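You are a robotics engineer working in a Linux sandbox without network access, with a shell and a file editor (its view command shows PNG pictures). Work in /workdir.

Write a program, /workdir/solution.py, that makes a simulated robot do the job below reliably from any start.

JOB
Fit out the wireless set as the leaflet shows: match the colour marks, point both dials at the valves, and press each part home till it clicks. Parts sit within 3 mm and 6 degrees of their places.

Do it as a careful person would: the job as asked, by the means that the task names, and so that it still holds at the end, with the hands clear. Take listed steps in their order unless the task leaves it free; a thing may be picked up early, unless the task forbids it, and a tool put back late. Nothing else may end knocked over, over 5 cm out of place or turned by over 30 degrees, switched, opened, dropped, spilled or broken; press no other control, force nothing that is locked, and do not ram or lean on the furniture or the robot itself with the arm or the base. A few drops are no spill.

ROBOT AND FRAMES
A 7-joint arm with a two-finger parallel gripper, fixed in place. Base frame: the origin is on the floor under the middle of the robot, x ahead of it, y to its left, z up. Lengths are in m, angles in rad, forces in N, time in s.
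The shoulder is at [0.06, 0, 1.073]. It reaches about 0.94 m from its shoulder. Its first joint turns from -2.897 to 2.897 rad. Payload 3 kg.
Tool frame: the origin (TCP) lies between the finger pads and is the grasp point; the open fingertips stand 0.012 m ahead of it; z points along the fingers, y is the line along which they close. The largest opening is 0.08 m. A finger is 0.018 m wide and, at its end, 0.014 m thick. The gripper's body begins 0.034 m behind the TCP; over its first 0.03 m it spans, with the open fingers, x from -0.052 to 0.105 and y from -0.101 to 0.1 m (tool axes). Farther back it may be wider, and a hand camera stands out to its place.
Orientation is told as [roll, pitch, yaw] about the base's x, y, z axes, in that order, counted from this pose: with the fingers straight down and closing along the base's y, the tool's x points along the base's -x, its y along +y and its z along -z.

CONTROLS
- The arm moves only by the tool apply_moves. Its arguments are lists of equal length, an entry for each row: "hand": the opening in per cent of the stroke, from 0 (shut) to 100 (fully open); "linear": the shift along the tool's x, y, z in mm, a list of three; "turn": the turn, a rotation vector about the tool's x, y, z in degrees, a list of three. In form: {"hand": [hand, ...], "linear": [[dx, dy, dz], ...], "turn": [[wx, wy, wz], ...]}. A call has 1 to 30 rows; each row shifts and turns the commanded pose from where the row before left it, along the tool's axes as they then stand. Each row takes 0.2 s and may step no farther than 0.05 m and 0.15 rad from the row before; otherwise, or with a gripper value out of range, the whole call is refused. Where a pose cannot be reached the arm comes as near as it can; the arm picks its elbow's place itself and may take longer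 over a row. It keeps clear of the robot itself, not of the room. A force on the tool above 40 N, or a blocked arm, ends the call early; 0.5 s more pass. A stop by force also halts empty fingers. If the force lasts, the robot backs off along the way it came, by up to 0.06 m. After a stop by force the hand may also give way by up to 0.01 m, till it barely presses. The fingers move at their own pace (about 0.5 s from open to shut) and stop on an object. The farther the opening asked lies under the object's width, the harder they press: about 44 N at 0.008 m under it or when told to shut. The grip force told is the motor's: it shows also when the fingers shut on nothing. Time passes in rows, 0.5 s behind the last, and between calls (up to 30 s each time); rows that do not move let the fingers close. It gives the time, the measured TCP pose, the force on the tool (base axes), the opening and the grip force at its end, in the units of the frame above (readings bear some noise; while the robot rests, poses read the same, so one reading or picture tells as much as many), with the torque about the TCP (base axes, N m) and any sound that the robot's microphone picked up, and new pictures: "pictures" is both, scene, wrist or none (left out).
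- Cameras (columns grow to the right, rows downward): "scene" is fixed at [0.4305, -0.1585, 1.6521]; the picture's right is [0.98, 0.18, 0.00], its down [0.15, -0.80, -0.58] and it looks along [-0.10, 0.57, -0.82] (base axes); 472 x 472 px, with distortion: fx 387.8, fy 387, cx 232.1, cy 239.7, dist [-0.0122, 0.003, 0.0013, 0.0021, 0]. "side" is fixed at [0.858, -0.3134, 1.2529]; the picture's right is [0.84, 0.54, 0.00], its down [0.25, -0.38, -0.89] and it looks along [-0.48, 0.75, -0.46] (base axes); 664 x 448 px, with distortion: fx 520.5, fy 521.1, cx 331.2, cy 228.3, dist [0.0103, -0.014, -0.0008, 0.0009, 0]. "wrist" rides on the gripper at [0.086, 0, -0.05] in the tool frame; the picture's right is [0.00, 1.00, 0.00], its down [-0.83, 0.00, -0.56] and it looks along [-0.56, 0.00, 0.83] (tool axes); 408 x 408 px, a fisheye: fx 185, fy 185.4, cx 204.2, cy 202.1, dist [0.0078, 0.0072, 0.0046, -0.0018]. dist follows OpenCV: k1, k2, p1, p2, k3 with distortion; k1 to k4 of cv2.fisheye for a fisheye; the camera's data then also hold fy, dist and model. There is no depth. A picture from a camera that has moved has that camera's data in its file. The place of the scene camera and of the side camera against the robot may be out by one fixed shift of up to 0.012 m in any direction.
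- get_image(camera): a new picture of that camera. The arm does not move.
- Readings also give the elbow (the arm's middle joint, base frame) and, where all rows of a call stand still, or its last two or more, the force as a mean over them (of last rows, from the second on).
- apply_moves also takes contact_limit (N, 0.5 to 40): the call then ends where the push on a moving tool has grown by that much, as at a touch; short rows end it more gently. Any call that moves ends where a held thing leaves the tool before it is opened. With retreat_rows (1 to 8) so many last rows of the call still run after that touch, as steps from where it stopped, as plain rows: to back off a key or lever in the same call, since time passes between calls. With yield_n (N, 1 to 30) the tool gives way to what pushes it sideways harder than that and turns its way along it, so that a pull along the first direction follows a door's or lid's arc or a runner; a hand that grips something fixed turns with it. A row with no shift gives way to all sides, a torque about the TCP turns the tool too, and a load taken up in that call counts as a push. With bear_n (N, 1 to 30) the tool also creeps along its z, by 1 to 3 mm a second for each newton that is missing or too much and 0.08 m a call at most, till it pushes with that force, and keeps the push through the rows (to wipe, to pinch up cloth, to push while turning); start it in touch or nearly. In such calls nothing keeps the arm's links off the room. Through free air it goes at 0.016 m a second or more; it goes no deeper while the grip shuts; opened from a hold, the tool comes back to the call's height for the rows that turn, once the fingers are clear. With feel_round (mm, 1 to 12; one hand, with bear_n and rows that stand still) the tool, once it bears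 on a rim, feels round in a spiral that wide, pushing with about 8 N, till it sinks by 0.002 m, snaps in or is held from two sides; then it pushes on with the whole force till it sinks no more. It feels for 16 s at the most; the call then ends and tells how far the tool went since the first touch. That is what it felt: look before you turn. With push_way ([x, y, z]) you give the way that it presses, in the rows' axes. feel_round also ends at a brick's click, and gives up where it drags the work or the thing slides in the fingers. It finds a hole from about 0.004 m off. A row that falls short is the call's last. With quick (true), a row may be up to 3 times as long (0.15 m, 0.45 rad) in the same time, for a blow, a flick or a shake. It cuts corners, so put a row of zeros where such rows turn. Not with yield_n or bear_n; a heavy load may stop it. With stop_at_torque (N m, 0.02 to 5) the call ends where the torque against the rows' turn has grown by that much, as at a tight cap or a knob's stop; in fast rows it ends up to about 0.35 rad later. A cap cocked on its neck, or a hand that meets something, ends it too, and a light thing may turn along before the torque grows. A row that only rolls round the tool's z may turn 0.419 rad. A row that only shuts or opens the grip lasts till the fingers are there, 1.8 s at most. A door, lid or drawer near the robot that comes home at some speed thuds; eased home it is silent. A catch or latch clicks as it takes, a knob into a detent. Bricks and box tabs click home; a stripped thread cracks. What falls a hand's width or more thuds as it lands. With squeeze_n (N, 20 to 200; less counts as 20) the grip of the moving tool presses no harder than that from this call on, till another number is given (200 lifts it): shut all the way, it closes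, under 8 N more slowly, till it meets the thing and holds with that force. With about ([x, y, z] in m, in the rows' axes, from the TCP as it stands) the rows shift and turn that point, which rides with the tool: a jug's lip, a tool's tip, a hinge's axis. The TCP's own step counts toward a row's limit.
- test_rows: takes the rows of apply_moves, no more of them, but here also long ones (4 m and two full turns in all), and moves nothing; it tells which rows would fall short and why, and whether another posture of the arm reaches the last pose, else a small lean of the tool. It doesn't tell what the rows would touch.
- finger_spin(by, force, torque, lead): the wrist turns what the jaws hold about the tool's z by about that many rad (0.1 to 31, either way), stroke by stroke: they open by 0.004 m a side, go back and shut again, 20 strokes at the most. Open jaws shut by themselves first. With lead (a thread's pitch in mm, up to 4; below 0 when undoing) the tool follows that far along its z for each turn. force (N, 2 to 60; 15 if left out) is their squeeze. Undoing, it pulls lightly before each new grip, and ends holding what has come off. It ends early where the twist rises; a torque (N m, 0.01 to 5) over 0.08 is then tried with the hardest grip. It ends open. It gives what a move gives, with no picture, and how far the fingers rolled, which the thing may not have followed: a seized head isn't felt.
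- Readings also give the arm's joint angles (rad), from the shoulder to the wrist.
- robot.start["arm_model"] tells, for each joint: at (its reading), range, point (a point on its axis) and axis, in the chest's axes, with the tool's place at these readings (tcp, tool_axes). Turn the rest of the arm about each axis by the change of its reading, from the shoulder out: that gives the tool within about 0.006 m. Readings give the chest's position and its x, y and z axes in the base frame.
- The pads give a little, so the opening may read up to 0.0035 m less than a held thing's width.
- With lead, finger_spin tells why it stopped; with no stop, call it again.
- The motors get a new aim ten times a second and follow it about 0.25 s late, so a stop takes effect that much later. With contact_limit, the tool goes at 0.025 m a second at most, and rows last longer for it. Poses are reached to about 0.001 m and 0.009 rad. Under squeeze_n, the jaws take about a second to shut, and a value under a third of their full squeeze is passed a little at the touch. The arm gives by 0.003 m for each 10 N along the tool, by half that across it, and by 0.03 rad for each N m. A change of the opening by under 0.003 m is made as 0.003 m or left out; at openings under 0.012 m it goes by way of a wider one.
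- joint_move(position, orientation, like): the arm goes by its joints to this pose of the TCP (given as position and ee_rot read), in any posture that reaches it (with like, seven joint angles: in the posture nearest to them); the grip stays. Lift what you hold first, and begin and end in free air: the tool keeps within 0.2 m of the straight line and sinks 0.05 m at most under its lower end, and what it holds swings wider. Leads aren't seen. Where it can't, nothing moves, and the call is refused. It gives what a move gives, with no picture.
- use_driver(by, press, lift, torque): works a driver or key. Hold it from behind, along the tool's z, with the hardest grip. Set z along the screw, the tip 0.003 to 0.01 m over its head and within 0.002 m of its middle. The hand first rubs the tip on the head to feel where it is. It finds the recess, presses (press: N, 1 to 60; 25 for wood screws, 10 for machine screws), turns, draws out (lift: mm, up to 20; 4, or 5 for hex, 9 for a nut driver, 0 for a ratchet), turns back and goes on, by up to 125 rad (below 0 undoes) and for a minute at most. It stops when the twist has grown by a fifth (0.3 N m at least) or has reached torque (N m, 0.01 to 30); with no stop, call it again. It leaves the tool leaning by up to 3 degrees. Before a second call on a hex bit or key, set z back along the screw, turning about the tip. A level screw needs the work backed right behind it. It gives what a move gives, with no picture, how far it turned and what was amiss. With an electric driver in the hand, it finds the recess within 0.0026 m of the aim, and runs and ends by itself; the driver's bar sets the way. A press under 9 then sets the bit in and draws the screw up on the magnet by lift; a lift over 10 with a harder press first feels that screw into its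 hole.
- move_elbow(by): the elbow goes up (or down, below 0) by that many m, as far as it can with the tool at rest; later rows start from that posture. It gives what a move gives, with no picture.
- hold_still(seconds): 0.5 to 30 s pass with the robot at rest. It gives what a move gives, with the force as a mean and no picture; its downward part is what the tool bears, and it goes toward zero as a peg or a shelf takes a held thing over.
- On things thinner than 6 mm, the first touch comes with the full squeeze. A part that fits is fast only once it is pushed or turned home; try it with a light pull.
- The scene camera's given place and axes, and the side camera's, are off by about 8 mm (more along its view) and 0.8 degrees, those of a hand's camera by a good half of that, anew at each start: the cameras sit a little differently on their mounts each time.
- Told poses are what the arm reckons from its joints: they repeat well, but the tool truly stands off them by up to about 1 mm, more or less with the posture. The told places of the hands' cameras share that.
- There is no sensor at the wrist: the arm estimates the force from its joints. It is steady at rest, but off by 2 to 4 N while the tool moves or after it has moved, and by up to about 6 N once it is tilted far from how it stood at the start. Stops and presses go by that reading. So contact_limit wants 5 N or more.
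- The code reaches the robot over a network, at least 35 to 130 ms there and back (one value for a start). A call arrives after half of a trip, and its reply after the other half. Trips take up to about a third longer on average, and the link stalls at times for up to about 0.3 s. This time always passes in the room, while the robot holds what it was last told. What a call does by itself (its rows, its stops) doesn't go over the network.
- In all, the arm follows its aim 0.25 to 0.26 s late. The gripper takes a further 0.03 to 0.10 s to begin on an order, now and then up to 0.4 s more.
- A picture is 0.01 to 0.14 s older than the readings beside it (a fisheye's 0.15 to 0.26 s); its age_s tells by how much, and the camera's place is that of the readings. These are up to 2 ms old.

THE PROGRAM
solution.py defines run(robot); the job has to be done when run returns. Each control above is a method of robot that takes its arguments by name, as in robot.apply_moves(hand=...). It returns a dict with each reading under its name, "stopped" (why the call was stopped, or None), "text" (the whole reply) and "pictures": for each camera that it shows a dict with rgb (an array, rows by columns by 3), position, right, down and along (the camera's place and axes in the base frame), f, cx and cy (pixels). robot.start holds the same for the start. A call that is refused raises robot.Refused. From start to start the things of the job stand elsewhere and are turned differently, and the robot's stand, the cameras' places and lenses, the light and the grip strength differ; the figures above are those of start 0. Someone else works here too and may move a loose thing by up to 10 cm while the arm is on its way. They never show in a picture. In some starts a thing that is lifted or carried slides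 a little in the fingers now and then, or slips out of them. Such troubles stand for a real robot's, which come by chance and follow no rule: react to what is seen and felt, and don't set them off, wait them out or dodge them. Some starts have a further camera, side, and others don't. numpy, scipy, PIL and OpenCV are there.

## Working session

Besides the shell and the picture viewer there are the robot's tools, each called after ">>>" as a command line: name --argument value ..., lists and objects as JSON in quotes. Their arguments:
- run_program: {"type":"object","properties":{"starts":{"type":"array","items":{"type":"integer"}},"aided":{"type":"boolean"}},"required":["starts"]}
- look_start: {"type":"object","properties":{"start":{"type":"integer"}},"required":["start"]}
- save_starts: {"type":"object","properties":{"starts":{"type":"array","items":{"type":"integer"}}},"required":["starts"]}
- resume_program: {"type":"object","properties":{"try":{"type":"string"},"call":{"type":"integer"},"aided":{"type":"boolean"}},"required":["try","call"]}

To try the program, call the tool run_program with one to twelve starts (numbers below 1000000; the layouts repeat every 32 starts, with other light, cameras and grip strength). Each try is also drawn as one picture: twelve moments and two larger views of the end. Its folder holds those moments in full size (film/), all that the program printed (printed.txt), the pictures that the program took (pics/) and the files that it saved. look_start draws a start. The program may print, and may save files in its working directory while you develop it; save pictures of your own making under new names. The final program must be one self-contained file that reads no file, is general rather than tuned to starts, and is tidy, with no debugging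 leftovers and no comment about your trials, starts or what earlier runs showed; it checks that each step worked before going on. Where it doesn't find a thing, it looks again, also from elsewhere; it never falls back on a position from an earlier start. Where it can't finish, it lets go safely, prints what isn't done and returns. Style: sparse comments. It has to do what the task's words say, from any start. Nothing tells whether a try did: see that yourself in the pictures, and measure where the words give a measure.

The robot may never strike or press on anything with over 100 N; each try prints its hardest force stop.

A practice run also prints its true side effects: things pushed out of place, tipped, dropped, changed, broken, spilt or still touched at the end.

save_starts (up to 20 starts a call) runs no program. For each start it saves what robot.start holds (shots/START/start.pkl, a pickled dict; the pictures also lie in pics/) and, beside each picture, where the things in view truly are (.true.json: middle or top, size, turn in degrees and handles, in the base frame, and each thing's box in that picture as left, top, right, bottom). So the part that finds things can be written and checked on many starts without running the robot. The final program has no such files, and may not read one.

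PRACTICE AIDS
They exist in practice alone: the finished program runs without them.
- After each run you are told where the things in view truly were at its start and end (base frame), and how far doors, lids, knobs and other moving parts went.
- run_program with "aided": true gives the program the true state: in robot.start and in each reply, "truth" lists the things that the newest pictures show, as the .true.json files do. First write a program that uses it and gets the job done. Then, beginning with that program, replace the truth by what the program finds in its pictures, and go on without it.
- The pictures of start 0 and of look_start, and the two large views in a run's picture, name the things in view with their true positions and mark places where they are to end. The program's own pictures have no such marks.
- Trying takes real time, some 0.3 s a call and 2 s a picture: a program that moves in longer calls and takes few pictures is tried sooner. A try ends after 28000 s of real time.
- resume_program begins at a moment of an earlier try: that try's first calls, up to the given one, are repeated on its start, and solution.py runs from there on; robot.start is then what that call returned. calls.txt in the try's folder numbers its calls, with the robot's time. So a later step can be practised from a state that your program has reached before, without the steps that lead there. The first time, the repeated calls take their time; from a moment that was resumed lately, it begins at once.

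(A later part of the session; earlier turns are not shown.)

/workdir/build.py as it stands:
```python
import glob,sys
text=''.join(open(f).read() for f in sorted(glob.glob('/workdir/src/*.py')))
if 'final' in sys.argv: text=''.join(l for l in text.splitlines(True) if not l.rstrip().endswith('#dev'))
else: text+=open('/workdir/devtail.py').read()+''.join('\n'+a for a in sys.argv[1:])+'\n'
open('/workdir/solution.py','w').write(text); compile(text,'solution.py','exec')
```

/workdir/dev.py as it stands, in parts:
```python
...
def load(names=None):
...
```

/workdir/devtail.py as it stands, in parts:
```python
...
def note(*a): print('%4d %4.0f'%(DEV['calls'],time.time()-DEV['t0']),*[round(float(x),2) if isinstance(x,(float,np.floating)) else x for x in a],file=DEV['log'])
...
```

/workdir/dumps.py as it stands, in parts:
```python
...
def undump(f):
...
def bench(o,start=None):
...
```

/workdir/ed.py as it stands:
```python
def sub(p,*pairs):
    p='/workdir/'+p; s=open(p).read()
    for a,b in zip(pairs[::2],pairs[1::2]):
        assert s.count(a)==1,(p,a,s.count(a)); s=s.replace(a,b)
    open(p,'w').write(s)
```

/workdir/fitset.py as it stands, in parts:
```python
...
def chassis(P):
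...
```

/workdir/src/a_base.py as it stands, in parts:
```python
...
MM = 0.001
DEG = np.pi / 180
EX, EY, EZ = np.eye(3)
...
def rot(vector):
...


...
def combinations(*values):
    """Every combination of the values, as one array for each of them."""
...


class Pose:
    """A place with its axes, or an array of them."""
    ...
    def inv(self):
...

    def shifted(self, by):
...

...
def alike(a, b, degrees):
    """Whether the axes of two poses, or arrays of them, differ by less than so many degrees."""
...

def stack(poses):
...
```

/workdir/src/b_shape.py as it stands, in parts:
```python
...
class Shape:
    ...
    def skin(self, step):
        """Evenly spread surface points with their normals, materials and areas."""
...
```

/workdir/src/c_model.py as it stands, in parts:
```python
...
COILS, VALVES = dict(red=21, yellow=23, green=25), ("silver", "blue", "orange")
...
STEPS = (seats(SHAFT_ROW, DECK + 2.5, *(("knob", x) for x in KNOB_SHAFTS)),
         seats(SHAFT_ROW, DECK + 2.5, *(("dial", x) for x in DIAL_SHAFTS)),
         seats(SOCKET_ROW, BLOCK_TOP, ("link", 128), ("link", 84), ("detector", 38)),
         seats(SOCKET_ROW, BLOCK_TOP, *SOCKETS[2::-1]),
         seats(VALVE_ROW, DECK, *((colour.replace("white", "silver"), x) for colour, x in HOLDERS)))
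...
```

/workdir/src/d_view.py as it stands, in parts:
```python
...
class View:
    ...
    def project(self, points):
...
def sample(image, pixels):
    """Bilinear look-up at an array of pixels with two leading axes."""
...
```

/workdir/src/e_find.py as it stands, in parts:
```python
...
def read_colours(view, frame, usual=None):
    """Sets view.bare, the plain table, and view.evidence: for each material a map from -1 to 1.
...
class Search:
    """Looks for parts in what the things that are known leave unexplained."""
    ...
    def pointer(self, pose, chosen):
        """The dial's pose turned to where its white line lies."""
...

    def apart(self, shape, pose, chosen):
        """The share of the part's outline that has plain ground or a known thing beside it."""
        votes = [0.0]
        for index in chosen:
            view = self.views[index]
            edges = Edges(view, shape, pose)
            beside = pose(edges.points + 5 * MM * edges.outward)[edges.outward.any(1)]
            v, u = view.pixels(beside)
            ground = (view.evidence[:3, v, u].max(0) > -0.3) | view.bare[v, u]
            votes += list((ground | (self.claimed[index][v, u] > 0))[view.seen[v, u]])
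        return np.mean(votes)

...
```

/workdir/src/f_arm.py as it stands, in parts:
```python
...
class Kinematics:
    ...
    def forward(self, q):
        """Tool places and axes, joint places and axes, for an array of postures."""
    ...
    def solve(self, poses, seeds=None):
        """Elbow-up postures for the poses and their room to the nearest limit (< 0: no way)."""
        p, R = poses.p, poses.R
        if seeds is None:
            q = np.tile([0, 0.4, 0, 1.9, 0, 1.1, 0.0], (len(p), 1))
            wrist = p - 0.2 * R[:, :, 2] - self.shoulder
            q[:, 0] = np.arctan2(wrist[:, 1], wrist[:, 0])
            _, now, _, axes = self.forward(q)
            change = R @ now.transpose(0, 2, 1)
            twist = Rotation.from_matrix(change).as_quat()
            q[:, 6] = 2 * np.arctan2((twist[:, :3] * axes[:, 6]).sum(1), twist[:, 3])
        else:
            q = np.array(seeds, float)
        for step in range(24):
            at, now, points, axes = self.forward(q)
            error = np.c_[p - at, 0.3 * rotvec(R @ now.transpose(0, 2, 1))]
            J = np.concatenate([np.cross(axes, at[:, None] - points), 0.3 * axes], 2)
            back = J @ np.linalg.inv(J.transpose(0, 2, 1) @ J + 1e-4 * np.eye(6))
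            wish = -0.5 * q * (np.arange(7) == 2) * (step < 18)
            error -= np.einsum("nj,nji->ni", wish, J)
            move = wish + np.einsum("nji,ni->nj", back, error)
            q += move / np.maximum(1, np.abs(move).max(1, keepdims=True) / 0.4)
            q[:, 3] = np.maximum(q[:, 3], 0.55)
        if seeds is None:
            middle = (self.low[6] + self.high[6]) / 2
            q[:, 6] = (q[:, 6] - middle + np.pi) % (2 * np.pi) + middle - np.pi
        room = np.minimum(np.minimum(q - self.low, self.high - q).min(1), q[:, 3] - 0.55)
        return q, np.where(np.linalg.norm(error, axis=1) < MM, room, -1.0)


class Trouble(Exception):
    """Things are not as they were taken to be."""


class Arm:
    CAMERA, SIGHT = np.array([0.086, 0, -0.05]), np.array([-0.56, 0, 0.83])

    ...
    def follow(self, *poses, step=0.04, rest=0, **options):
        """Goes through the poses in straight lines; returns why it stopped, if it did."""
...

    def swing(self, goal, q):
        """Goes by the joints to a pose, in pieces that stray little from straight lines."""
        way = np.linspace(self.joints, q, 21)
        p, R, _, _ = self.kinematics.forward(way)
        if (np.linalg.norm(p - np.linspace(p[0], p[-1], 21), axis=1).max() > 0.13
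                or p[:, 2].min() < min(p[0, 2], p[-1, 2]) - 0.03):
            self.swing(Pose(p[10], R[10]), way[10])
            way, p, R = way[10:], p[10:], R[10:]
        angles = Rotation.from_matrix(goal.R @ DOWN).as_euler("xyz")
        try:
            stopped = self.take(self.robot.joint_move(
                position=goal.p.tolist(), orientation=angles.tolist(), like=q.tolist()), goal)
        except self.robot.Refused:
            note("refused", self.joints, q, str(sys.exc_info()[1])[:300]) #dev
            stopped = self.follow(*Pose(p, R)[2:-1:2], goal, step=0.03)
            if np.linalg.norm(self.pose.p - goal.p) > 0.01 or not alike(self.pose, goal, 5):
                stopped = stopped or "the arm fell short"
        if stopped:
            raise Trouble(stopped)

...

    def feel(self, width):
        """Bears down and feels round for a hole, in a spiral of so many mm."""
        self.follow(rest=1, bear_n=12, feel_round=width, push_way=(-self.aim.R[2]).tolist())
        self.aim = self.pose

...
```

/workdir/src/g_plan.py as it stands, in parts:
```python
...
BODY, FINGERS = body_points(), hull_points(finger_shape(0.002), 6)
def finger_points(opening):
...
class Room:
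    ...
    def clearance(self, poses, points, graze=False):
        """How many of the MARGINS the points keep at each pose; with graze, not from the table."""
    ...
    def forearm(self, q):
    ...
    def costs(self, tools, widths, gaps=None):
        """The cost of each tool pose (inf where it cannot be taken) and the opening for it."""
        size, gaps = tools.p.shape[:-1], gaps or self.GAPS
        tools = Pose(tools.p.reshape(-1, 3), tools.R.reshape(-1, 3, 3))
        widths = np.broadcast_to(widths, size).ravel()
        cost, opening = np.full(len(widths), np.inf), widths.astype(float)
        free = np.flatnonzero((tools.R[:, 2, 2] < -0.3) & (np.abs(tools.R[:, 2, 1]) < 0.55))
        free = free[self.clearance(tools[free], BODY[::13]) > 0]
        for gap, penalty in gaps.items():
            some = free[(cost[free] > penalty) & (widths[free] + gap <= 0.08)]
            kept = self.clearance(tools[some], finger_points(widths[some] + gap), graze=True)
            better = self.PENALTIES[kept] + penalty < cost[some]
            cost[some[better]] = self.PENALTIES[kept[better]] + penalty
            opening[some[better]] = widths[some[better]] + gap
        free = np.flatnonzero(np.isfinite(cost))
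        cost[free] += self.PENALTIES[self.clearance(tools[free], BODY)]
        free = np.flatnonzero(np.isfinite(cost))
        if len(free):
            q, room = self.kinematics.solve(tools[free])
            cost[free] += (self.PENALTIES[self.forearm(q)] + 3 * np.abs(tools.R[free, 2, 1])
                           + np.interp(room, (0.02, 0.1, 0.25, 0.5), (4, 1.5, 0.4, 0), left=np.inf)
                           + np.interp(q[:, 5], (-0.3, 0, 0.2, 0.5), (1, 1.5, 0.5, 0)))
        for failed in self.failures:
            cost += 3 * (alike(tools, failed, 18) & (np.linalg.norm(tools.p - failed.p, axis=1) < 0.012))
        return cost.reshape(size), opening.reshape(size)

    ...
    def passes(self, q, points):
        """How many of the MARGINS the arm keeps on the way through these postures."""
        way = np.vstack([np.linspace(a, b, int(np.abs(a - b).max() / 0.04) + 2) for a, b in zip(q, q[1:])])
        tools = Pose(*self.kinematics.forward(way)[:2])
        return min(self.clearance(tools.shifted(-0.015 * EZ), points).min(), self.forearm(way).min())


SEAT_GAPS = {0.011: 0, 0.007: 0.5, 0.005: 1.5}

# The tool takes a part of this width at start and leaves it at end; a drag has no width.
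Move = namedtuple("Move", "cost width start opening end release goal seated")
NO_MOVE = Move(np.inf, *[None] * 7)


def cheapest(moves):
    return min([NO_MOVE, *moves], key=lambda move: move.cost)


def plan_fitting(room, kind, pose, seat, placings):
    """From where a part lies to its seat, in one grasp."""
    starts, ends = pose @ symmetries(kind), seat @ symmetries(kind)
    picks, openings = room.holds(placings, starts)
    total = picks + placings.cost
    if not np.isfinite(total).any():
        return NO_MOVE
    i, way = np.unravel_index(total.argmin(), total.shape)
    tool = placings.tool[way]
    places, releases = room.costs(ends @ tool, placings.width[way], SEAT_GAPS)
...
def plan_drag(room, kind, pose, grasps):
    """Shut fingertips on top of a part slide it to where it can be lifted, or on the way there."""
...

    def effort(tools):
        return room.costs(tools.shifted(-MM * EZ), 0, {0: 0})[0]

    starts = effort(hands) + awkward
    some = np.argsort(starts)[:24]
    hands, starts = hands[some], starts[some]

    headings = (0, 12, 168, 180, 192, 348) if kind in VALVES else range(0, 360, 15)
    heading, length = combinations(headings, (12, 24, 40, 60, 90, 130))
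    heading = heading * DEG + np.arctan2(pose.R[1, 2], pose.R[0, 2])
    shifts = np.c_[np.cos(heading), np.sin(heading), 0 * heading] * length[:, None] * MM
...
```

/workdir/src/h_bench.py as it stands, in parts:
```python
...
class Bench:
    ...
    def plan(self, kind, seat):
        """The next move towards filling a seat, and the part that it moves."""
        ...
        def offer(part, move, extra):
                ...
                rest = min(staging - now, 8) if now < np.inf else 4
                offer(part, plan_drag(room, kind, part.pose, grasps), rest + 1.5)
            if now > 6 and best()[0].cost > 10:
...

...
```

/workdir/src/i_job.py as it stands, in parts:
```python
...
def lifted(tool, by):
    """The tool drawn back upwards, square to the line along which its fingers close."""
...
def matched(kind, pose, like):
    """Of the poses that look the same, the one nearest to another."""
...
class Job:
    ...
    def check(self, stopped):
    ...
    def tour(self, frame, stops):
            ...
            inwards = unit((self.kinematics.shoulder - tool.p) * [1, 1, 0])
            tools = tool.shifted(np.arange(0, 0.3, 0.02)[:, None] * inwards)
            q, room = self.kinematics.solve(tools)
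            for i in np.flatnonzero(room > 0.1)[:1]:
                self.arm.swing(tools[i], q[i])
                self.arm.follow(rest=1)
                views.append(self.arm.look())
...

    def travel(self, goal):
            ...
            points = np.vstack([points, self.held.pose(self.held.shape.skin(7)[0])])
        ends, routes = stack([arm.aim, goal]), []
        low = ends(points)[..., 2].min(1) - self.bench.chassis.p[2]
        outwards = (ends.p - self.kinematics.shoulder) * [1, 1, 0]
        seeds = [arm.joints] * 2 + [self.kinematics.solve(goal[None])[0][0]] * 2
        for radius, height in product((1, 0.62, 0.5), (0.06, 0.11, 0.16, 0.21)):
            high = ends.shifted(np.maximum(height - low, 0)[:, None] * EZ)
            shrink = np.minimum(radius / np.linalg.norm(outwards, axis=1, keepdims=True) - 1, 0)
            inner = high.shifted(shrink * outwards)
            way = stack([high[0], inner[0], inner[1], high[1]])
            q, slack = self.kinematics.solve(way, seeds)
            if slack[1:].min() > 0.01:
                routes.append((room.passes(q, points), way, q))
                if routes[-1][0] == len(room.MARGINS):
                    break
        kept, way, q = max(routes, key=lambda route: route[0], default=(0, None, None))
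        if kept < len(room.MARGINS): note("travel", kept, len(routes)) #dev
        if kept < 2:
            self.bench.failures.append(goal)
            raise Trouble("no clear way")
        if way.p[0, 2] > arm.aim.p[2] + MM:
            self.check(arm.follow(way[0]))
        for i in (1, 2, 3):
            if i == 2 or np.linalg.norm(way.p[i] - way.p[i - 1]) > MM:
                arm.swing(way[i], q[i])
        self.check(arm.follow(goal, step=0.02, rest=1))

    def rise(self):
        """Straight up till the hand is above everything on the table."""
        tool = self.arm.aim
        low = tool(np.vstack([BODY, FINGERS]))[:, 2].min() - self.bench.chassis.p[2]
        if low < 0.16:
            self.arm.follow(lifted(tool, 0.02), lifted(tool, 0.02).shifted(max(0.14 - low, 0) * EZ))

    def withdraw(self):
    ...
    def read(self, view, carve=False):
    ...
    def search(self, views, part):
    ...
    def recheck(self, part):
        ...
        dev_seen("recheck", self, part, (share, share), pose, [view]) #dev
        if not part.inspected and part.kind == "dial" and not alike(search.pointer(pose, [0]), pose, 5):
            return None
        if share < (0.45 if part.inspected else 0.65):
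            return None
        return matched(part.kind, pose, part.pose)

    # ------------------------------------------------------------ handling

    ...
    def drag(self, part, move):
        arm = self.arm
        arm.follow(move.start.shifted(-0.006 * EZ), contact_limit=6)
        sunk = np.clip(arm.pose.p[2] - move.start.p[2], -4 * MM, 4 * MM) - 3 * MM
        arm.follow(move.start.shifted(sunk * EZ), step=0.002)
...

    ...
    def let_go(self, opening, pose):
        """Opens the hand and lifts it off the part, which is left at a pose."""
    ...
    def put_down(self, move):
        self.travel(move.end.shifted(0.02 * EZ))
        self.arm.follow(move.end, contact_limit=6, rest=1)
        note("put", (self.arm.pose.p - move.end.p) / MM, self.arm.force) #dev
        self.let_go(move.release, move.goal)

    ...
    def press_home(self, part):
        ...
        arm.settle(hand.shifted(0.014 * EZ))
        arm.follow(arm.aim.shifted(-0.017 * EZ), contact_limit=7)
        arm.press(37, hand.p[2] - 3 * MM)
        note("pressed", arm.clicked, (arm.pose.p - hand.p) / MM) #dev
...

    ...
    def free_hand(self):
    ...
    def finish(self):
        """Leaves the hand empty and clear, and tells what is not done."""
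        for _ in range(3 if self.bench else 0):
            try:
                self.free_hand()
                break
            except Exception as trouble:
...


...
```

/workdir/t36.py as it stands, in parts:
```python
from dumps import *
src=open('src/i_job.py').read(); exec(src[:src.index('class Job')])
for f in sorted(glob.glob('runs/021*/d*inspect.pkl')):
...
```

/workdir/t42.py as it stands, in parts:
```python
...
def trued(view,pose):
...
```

```bash
cd /workdir && python3 - <<'E'
from ed import sub
sub('src/e_find.py','''    def apart(self, shape, pose, chosen):''','''    def trued(self, pose):
        """An upright dial's pose turned along its white line, as a close view shows it."""
        view, pose = self.views[0], self.pointer(pose, [0])
        x, y = combinations(np.arange(-4.5, 4.6, 0.3), np.arange(-3, 14, 0.3))
        for _ in range(2):
            points = pose(np.c_[x, y, np.full(len(x), 24.5)] * MM)
            grey = sample(view.image, view.project(points)[None])[0].mean(1)
            white = np.interp(grey, np.percentile(grey, (35, 97)) @ [[0.7, 0.2], [0.3, 0.8]], (1e-6, 1))
            (xx, xy), (_, yy) = np.cov(x, y, aweights=white)
            pose = pose @ Pose(R=rot(EZ * np.arctan2(-2 * xy, yy - xx) / 2))
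        return pose if yy > 5 * xx else None

    def apart(self, shape, pose, chosen):''')
sub('src/i_job.py','''        if not part.inspected and part.kind == "dial" and not alike(search.pointer(pose, [0]), pose, 5):
            return None
        if share < (0.45 if part.inspected else 0.65):
            return None
        return matched(part.kind, pose, part.pose)''','''        if share < (0.45 if part.inspected else 0.65):
            return None
        if part.kind == "dial" and pose.R[2, 2] > 0.9:
            return search.trued(pose) or (pose if part.inspected else None)
        return matched(part.kind, pose, part.pose)''',
'''        ends, routes = stack([arm.aim, goal]), []
        low = ends(points)[..., 2].min(1) - self.bench.chassis.p[2]
        outwards = (ends.p - self.kinematics.shoulder) * [1, 1, 0]
        seeds = [arm.joints] * 2 + [self.kinematics.solve(goal[None])[0][0]] * 2
        for radius, height in product((1, 0.62, 0.5), (0.06, 0.11, 0.16, 0.21)):
            high = ends.shifted(np.maximum(height - low, 0)[:, None] * EZ)
            shrink = np.minimum(radius / np.linalg.norm(outwards, axis=1, keepdims=True) - 1, 0)
            inner = high.shifted(shrink * outwards)
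            way = stack([high[0], inner[0], inner[1], high[1]])
            q, slack = self.kinematics.solve(way, seeds)
            if slack[1:].min() > 0.01:
                routes.append((room.passes(q, points), way, q))
                if routes[-1][0] == len(room.MARGINS):
                    break
        kept, way, q = max(routes, key=lambda route: route[0], default=(0, None, None))
        if kept < len(room.MARGINS): note("travel", kept, len(routes)) #dev
        if kept < 2:
            self.bench.failures.append(goal)
            raise Trouble("no clear way")
        if way.p[0, 2] > arm.aim.p[2] + MM:
            self.check(arm.follow(way[0]))
        for i in (1, 2, 3):
            if i == 2 or np.linalg.norm(way.p[i] - way.p[i - 1]) > MM:
                arm.swing(way[i], q[i])
        self.check(arm.follow(goal, step=0.02, rest=1))
''','''        kept, way, q = room.route(stack([arm.aim, goal]), arm.joints, points)
        if kept < len(room.MARGINS): note("travel", kept) #dev
        if kept < 2:
            self.bench.failures.append(goal)
            raise Trouble("no clear way")
        if way.p[0, 2] > arm.aim.p[2] + MM:
            self.check(arm.follow(way[0]))
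        for tool, posture in zip(way[1:], q[1:]):
            if np.abs(posture - arm.joints).max() > 0.05:
                arm.swing(tool, posture)
        self.check(arm.follow(goal, step=0.02, rest=1))
''',
'''        """Straight up till the hand is above everything on the table."""
        tool = self.arm.aim
        low = tool(np.vstack([BODY, FINGERS]))[:, 2].min() - self.bench.chassis.p[2]
        if low < 0.16:
            self.arm.follow(lifted(tool, 0.02), lifted(tool, 0.02).shifted(max(0.14 - low, 0) * EZ))
''','''        """Straight up till the hand is above everything on the table, as far as the joints allow."""
        tool = lifted(self.arm.aim, 0.02)
        low = tool(np.vstack([BODY, FINGERS]))[:, 2].min() - self.bench.chassis.p[2]
        if low < 0.16:
            self.arm.follow(tool, self.kinematics.raised(tool, self.arm.joints, 0.16 - low)[0])
''',
'''        self.arm.follow(move.end, contact_limit=6, rest=1)
''','''        self.arm.touch_down(move.end, 0.008)
''',
'''        arm.follow(move.start.shifted(-0.006 * EZ), contact_limit=6)
''','''        arm.touch_down(move.start.shifted(-0.006 * EZ), 0.012)
''',
'''        arm.follow(arm.aim.shifted(-0.017 * EZ), contact_limit=7)
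''','''        arm.touch_down(arm.aim.shifted(-0.017 * EZ), 0.014)
''')
sub('src/f_arm.py','''    def feel(self, width):''','''    def touch_down(self, goal, gently):
        """Goes to a pose from above, the last stretch slowly, and stops at a touch."""
        steps = goal.shifted(np.arange(gently, -MM, -2 * MM)[:, None] * EZ)
        self.follow(*steps, contact_limit=6, rest=1)

    def feel(self, width):''',
'''        return q, np.where(np.linalg.norm(error, axis=1) < MM, room, -1.0)
''','''        return q, np.where(np.linalg.norm(error, axis=1) < MM, room, -1.0)

    def raised(self, tool, joints, by):
        """The pose and posture so much higher, or as high as the joints allow."""
        tools = tool.shifted(np.linspace(0, by, 9)[:, None] * EZ)
        q, room = self.solve(tools, [joints] * 9)
        i = np.r_[room[1:] > min(room[0] / 2, 0.04), False].argmin()
        return tools[i], q[i]
''')
sub('src/g_plan.py','''        return min(self.clearance(tools.shifted(-0.015 * EZ), points).min(), self.forearm(way).min())
''','''        return min(self.clearance(tools.shifted(-0.015 * EZ), points).min(), self.forearm(way).min())

    def route(self, ends, joints, points):
        """The margins kept, the poses and the postures of a way up, across and down."""
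        arm, best = self.kinematics, (0, None, None)
        postures = joints, arm.solve(ends[1:])[0][0]
        low = ends(points)[..., 2].min(1) - self.terrain.frame.p[2]
        outwards = (ends.p - arm.shoulder) * [1, 1, 0]
        reach = np.linalg.norm(outwards, axis=1, keepdims=True)
        for seeds, limits, height in product((postures, None), ((0, 1), (0, 0.62), (0.5, 0.5)),
                                             (0.06, 0.11, 0.16, 0.21, 0.28)):
            up = np.maximum(height - low, 0)
            high = ends.shifted(up[:, None] * EZ + (np.clip(reach, *limits) / reach - 1) * outwards)
            q, slack = arm.solve(high, seeds)
            if slack.min() > 0.01:
                (first, before), (last, after) = map(arm.raised, ends, postures, up)
                q = np.vstack([before, q, after])
                best = max(best, (self.passes(q, points), stack([first, *high, last]), q),
                           key=lambda route: route[0])
                if best[0] == len(self.MARGINS):
                    break
        return best
''',
'''    headings = (0, 12, 168, 180, 192, 348) if kind in VALVES else range(0, 360, 15)
    heading, length = combinations(headings, (12, 24, 40, 60, 90, 130))
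''','''    if kind in VALVES:  # it would roll out from under the fingers if drawn sideways
        heading, length = combinations((-7, 0, 7, 173, 180, 187), (12, 24, 40, 55))
    else:
        heading, length = combinations(range(0, 360, 15), (12, 24, 40, 60, 90, 130))
''')
sub('src/h_bench.py','''offer(part, plan_drag(room, kind, part.pose, grasps), rest + 1.5)''','''offer(part, plan_drag(room, kind, part.pose, grasps), rest + 1.5 + 2 * (kind in VALVES))''')
E
cat > t43.py <<'E'
from dumps import *
# dial truing
E=[]
for f in pickle.load(open('dials.pkl','rb')):
    if 'align' in f: continue
    o=undump(f); v=o.views[0]; ts=[t for t in o.truth if 'dial' in t['name']]
    if not ts: continue
    t=min(ts,key=lambda t:np.linalg.norm(o.pose.p-t['centre']))
    if t['tilt']>10 or np.linalg.norm(o.pose(EZ*.012)-t['centre'])>.008: continue
    e=lambda P:(np.arctan2(P.R[1,0],P.R[0,0])/DEG-t['yaw']+180)%360-180
    read_colours(v,o.terrain.frame,o.colour); P=Search([v],o.terrain,[]).trued(o.pose@Pose(R=rot(EZ*np.random.rand()*6)))
    E.append(e(P) if P else np.nan)
print(np.array(E),np.nanstd(E))
# route from start 9's pick
o=undump('runs/022_start9/d0305_recheck.pkl'); B=bench(o,9); B.fitted=[(k,s) for k,s in B.fitted]; K=B.kinematics
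seat=[s for k,s in sum(STEPS,[]) if k=='green'][0]; m,part=B.plan('green',seat); print(m.cost)
B.loose.remove(part); hp=m.start.inv()@part.pose
pts=np.vstack([BODY[::3],finger_points(.05)[::2],hp(part.shape.skin(7)[0])]); a=m.start.shifted(.03*EZ)
t=time.time(); kept,way,q=B.room().route(stack([a,m.end.shifted(.0245*EZ)]),K.solve(a[None])[0][0],pts); print(kept,time.time()-t,way.p*100,q,sep='\n')
for j in ([1.9,.5,-2.1,2.6,-2.6,-.4,-2.98],[1.4,1.,-1.4,1.9,-2.4,-.6,-.8]):
    j=np.array(j); p,R,_,_=K.forward(j[None]); kept,way,q=B.room().route(stack([Pose(p[0],R[0]),m.end.shifted(.0245*EZ)]),j,pts); print(kept,way.p*100 if way else None,q,sep='\n')
# start 7
o=undump('runs/022_start7/d0528_inspect.pkl'); B=bench(o,7); seat=[s for k,s in sum(STEPS,[]) if k=='blue'][0]; m,part=B.plan('blue',seat); print(m.cost,m.width,o.chassis.inv()(m.goal.p)*1000,o.chassis.inv()(part.pose.p)*1000)
E
python3 t43.py
```

```text
[ 0.3  0.1  0.1  0.6  0.1  0.3 -0.4 -0.6 -0.2  0.2 -0.5  0.4 -0.8 -0.2 -0.6 -0.4  0.4  0.2  0.1 -0.2  0.6  1.  -0.2  0.5  1.1 -0.3 -0.4 -0.4 -0.4 -0.2 -0.7 -0.8 -0.3
 -0.9 -0.3 -0.3 -0.8 -0.1 -0.7 -0.3 -0.7  0.2 -0.  -0.1  0.3  0.2 -1.6 -0.2  1.7 -0.7 -0.1] 0.5571893137308985
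0.5879514885633053
6
0.6564939022064209
[[39.7 -8.  80.3]
 [39.7 -8.  91.7]
 [71.3 15.3 95.2]
 [71.3 15.3 95.2]]
[[-0.3  0.1 -0.   2.7 -2.3  0.3 -3.5]
 [-0.4 -0.4  0.   3.  -1.4  0.2  1.8]
 [ 0.5  0.8 -0.   1.3 -0.9  1.7 -0.9]
 [ 0.5  0.8 -0.   1.3 -0.9  1.7 -0.9]]
6
[[40.7 -5.  96. ]
 [40.7 -5.  96. ]
 [71.3 15.3 90.2]
 [71.3 15.3 90.2]]
[[ 1.9  0.5 -2.1  2.6 -2.7 -0.4 -2.9]
 [ 1.9  0.5 -2.1  2.6 -2.7 -0.4 -2.9]
 [ 0.5  0.9 -0.   1.3 -0.9  1.6 -0.8]
 [ 0.5  0.9 -0.   1.3 -0.9  1.6 -0.8]]
6
[[59.9 11.1 94.3]
 [59.9 11.1 94.3]
 [71.3 15.3 90.2]
 [71.3 15.3 90.2]]
[[ 0.7  0.5 -0.1  1.9 -4.1 -0.7  0.7]
 [ 0.3  0.1 -0.   2.4 -1.3  0.6 -2.4]
 [ 0.5  0.9 -0.   1.3 -0.9  1.6 -0.8]
 [ 0.5  0.9 -0.   1.3 -0.9  1.6 -0.8]]
13.950602536789463 0.044965240189929395 [ -96.8 -167.2   13.4] [-179.   129.5   13.1]
```

```bash
cd /workdir && python3 - <<'E'
from ed import sub
import re
s=open('src/g_plan.py').read()
a=s.index('    def route(self'); b=s.index('SEAT_GAPS = ')
s=s[:a]+'''    def routes(self, ends, joints, points):
        """Ways up, across and down between two poses, each as four postures."""
        arm = self.kinematics
        postures = joints, arm.solve(ends[1:])[0][0]
        low = ends(points)[..., 2].min(1) - self.terrain.frame.p[2]
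        outwards = (ends.p - arm.shoulder) * [1, 1, 0]
        reach = np.linalg.norm(outwards, axis=1, keepdims=True)
        for radius, height in product((1, 0.62, 0.5), (0.06, 0.11, 0.16, 0.21)):
            up = np.maximum(height - low, 0)
            first, last = map(arm.raised, ends, postures, up)
            high = ends.shifted(up[:, None] * EZ + np.minimum(radius / reach - 1, 0) * outwards)
            q, slack = arm.solve(high, postures)
            if slack.min() > 0.01:
                yield np.vstack([first, q, last])
        for back in np.outer((0.2, 0.4, 0.6), np.arange(7) == 1):  # the whole arm tipped back
            yield np.vstack([first, first - back, last - back, last])

    def route(self, ends, joints, points):
        """The clearest of those ways, and how many of the MARGINS it keeps."""
        best = None, 0
        for q in self.routes(ends, joints, points):
            best = max(best, (q, self.passes(q, points)), key=lambda route: route[1])
            if best[1] == len(self.MARGINS):
                break
        return best


'''+s[b:]
open('src/g_plan.py','w').write(s)
sub('src/f_arm.py','''        """The pose and posture so much higher, or as high as the joints allow."""
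        tools = tool.shifted(np.linspace(0, by, 9)[:, None] * EZ)
        q, room = self.solve(tools, [joints] * 9)
        i = np.r_[room[1:] > min(room[0] / 2, 0.04), False].argmin()
        return tools[i], q[i]
''','''        """The posture with the tool so much higher, or as high as the joints allow."""
        q, room = self.solve(tool.shifted(np.linspace(0, by, 9)[:, None] * EZ), [joints] * 9)
        i = np.r_[room[1:] > np.clip(room[0] / 2, 0, 0.04), False].argmin()
        return q[i] if room[i] > 0 else joints

    def tool_at(self, q):
        return Pose(*self.forward(q[None])[:2])[0]
''',
'''    def swing(self, goal, q):
        """Goes by the joints to a pose, in pieces that stray little from straight lines."""
        way = np.linspace(self.joints, q, 21)
        p, R, _, _ = self.kinematics.forward(way)
''','''    def lift_to(self, q):
        """Straight up to the height that the tool has in a posture."""
        by = self.kinematics.tool_at(q).p[2] - self.aim.p[2]
        return self.follow(self.aim.shifted(by * EZ)) if by > 2 * MM else None

    def swing(self, q):
        """Goes by the joints to a posture, in pieces that stray little from straight lines."""
        way, goal = np.linspace(self.joints, q, 21), self.kinematics.tool_at(q)
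        p, R, _, _ = self.kinematics.forward(way)
''','''            self.swing(Pose(p[10], R[10]), way[10])
''','''            self.swing(way[10])
''')
sub('src/i_job.py','''        kept, way, q = room.route(stack([arm.aim, goal]), arm.joints, points)''','''        way, kept = room.route(stack([arm.aim, goal]), arm.joints, points)''',
'''        if way.p[0, 2] > arm.aim.p[2] + MM:
            self.check(arm.follow(way[0]))
        for tool, posture in zip(way[1:], q[1:]):
            if np.abs(posture - arm.joints).max() > 0.05:
                arm.swing(tool, posture)
''','''        self.check(arm.lift_to(way[0]))
        for before, q in zip(way, way[1:]):
            if np.abs(q - before).max() > 0.01:
                arm.swing(q)
''',
'''            self.arm.follow(tool, self.kinematics.raised(tool, self.arm.joints, 0.16 - low)[0])
''','''            self.arm.follow(tool)
            self.arm.lift_to(self.kinematics.raised(tool, self.arm.joints, 0.16 - low))
''',
'''            tools = tool.shifted(np.arange(0, 0.3, 0.02)[:, None] * inwards)
            q, room = self.kinematics.solve(tools)
            for i in np.flatnonzero(room > 0.1)[:1]:
                self.arm.swing(tools[i], q[i])
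''','''            q, room = self.kinematics.solve(tool.shifted(np.arange(0, 0.3, 0.02)[:, None] * inwards))
            for posture in q[room > 0.1][:1]:
                self.arm.swing(posture)
''')
E
python3 - <<'E'
import re
s=open('/workdir/t43.py').read()
s=s.replace("kept,way,q=B","q,kept=B").replace("way.p*100 if way else None,","").replace("way.p*100,","")
s=s[:s.index('# dial truing')]+s[s.index('# route from'):]
open('/workdir/t43.py','w').write(s)
E
python3 t43.py; grep -n "swing\|\.raised" src/*.py
```

```text
0.5879514885633053
6
0.8228206634521484
[[-0.3  0.1 -0.   2.8 -2.3  0.3 -3.6]
 [-0.3 -0.1 -0.   2.8 -2.3  0.3 -3.6]
 [ 0.5  0.6 -0.   1.3 -0.9  1.7 -0.9]
 [ 0.5  0.8 -0.   1.3 -0.9  1.7 -0.9]]
6
[[ 1.9  0.5 -2.1  2.6 -2.7 -0.4 -2.9]
 [ 1.9  0.5 -2.1  2.6 -2.7 -0.4 -2.9]
 [ 0.5  0.9 -0.   1.3 -0.9  1.6 -0.8]
 [ 0.5  0.9 -0.   1.3 -0.9  1.6 -0.8]]
6
[[ 1.4  1.  -1.4  1.9 -2.4 -0.6 -0.8]
 [ 1.4  0.8 -1.4  1.9 -2.4 -0.6 -0.8]
 [ 0.5  0.6 -0.   1.3 -0.9  1.7 -0.9]
 [ 0.5  0.8 -0.   1.3 -0.9  1.7 -0.9]]
13.950602536789463 0.044965240189929395 [ -96.8 -167.2   13.4] [-179.   129.5   13.1]
src/f_arm.py:127:    def swing(self, q):
src/f_arm.py:133:            self.swing(way[10])
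src/g_plan.py:239:            first, last = map(arm.raised, ends, postures, up)
src/i_job.py:63:                self.arm.swing(posture)
src/i_job.py:82:                arm.swing(q)
src/i_job.py:91:            self.arm.lift_to(self.kinematics.raised(tool, self.arm.joints, 0.16 - low))
```

```bash
cd /workdir && python3 - <<'E'
from ed import sub
sub('src/g_plan.py','''            cost += 3 * (alike(tools, failed, 18) & (np.linalg.norm(tools.p - failed.p, axis=1) < 0.012))''',
'''            apart = np.linalg.norm((tools.p - failed.p) * [1, 1, 0.15], axis=1)
            cost += 3 * (alike(tools, failed, 18) & (apart < 0.013))''',
'''        best = None, 0
        for q in self.routes(ends, joints, points):
            best = max(best, (q, self.passes(q, points)), key=lambda route: route[1])
''','''        best, arm = (None, 0), self.kinematics
        for q in self.routes(ends, joints, points):
            if ((q > arm.low) & (q < arm.high))[2:].all():
                best = max(best, (q, self.passes(q, points)), key=lambda route: route[1])
''')
sub('src/i_job.py','''        for _ in range(3 if self.bench else 0):
            try:
                self.free_hand()
''','''        for attempt in range(4 if self.bench else 0):
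            try:
                if attempt > 1 and self.held:
                    self.arm.follow(self.arm.aim.shifted(-0.3 * EZ), contact_limit=6)
                    self.let_go(self.arm.width + 0.01, self.arm.pose @ self.held.pose)
                self.free_hand()
''')
E
python3 t43.py | head -4 && python3 build.py
```

```text
0.5879514885633053
6
0.7564396858215332
[[-0.3  0.1 -0.   2.8 -2.3  0.3 -3.6]
```

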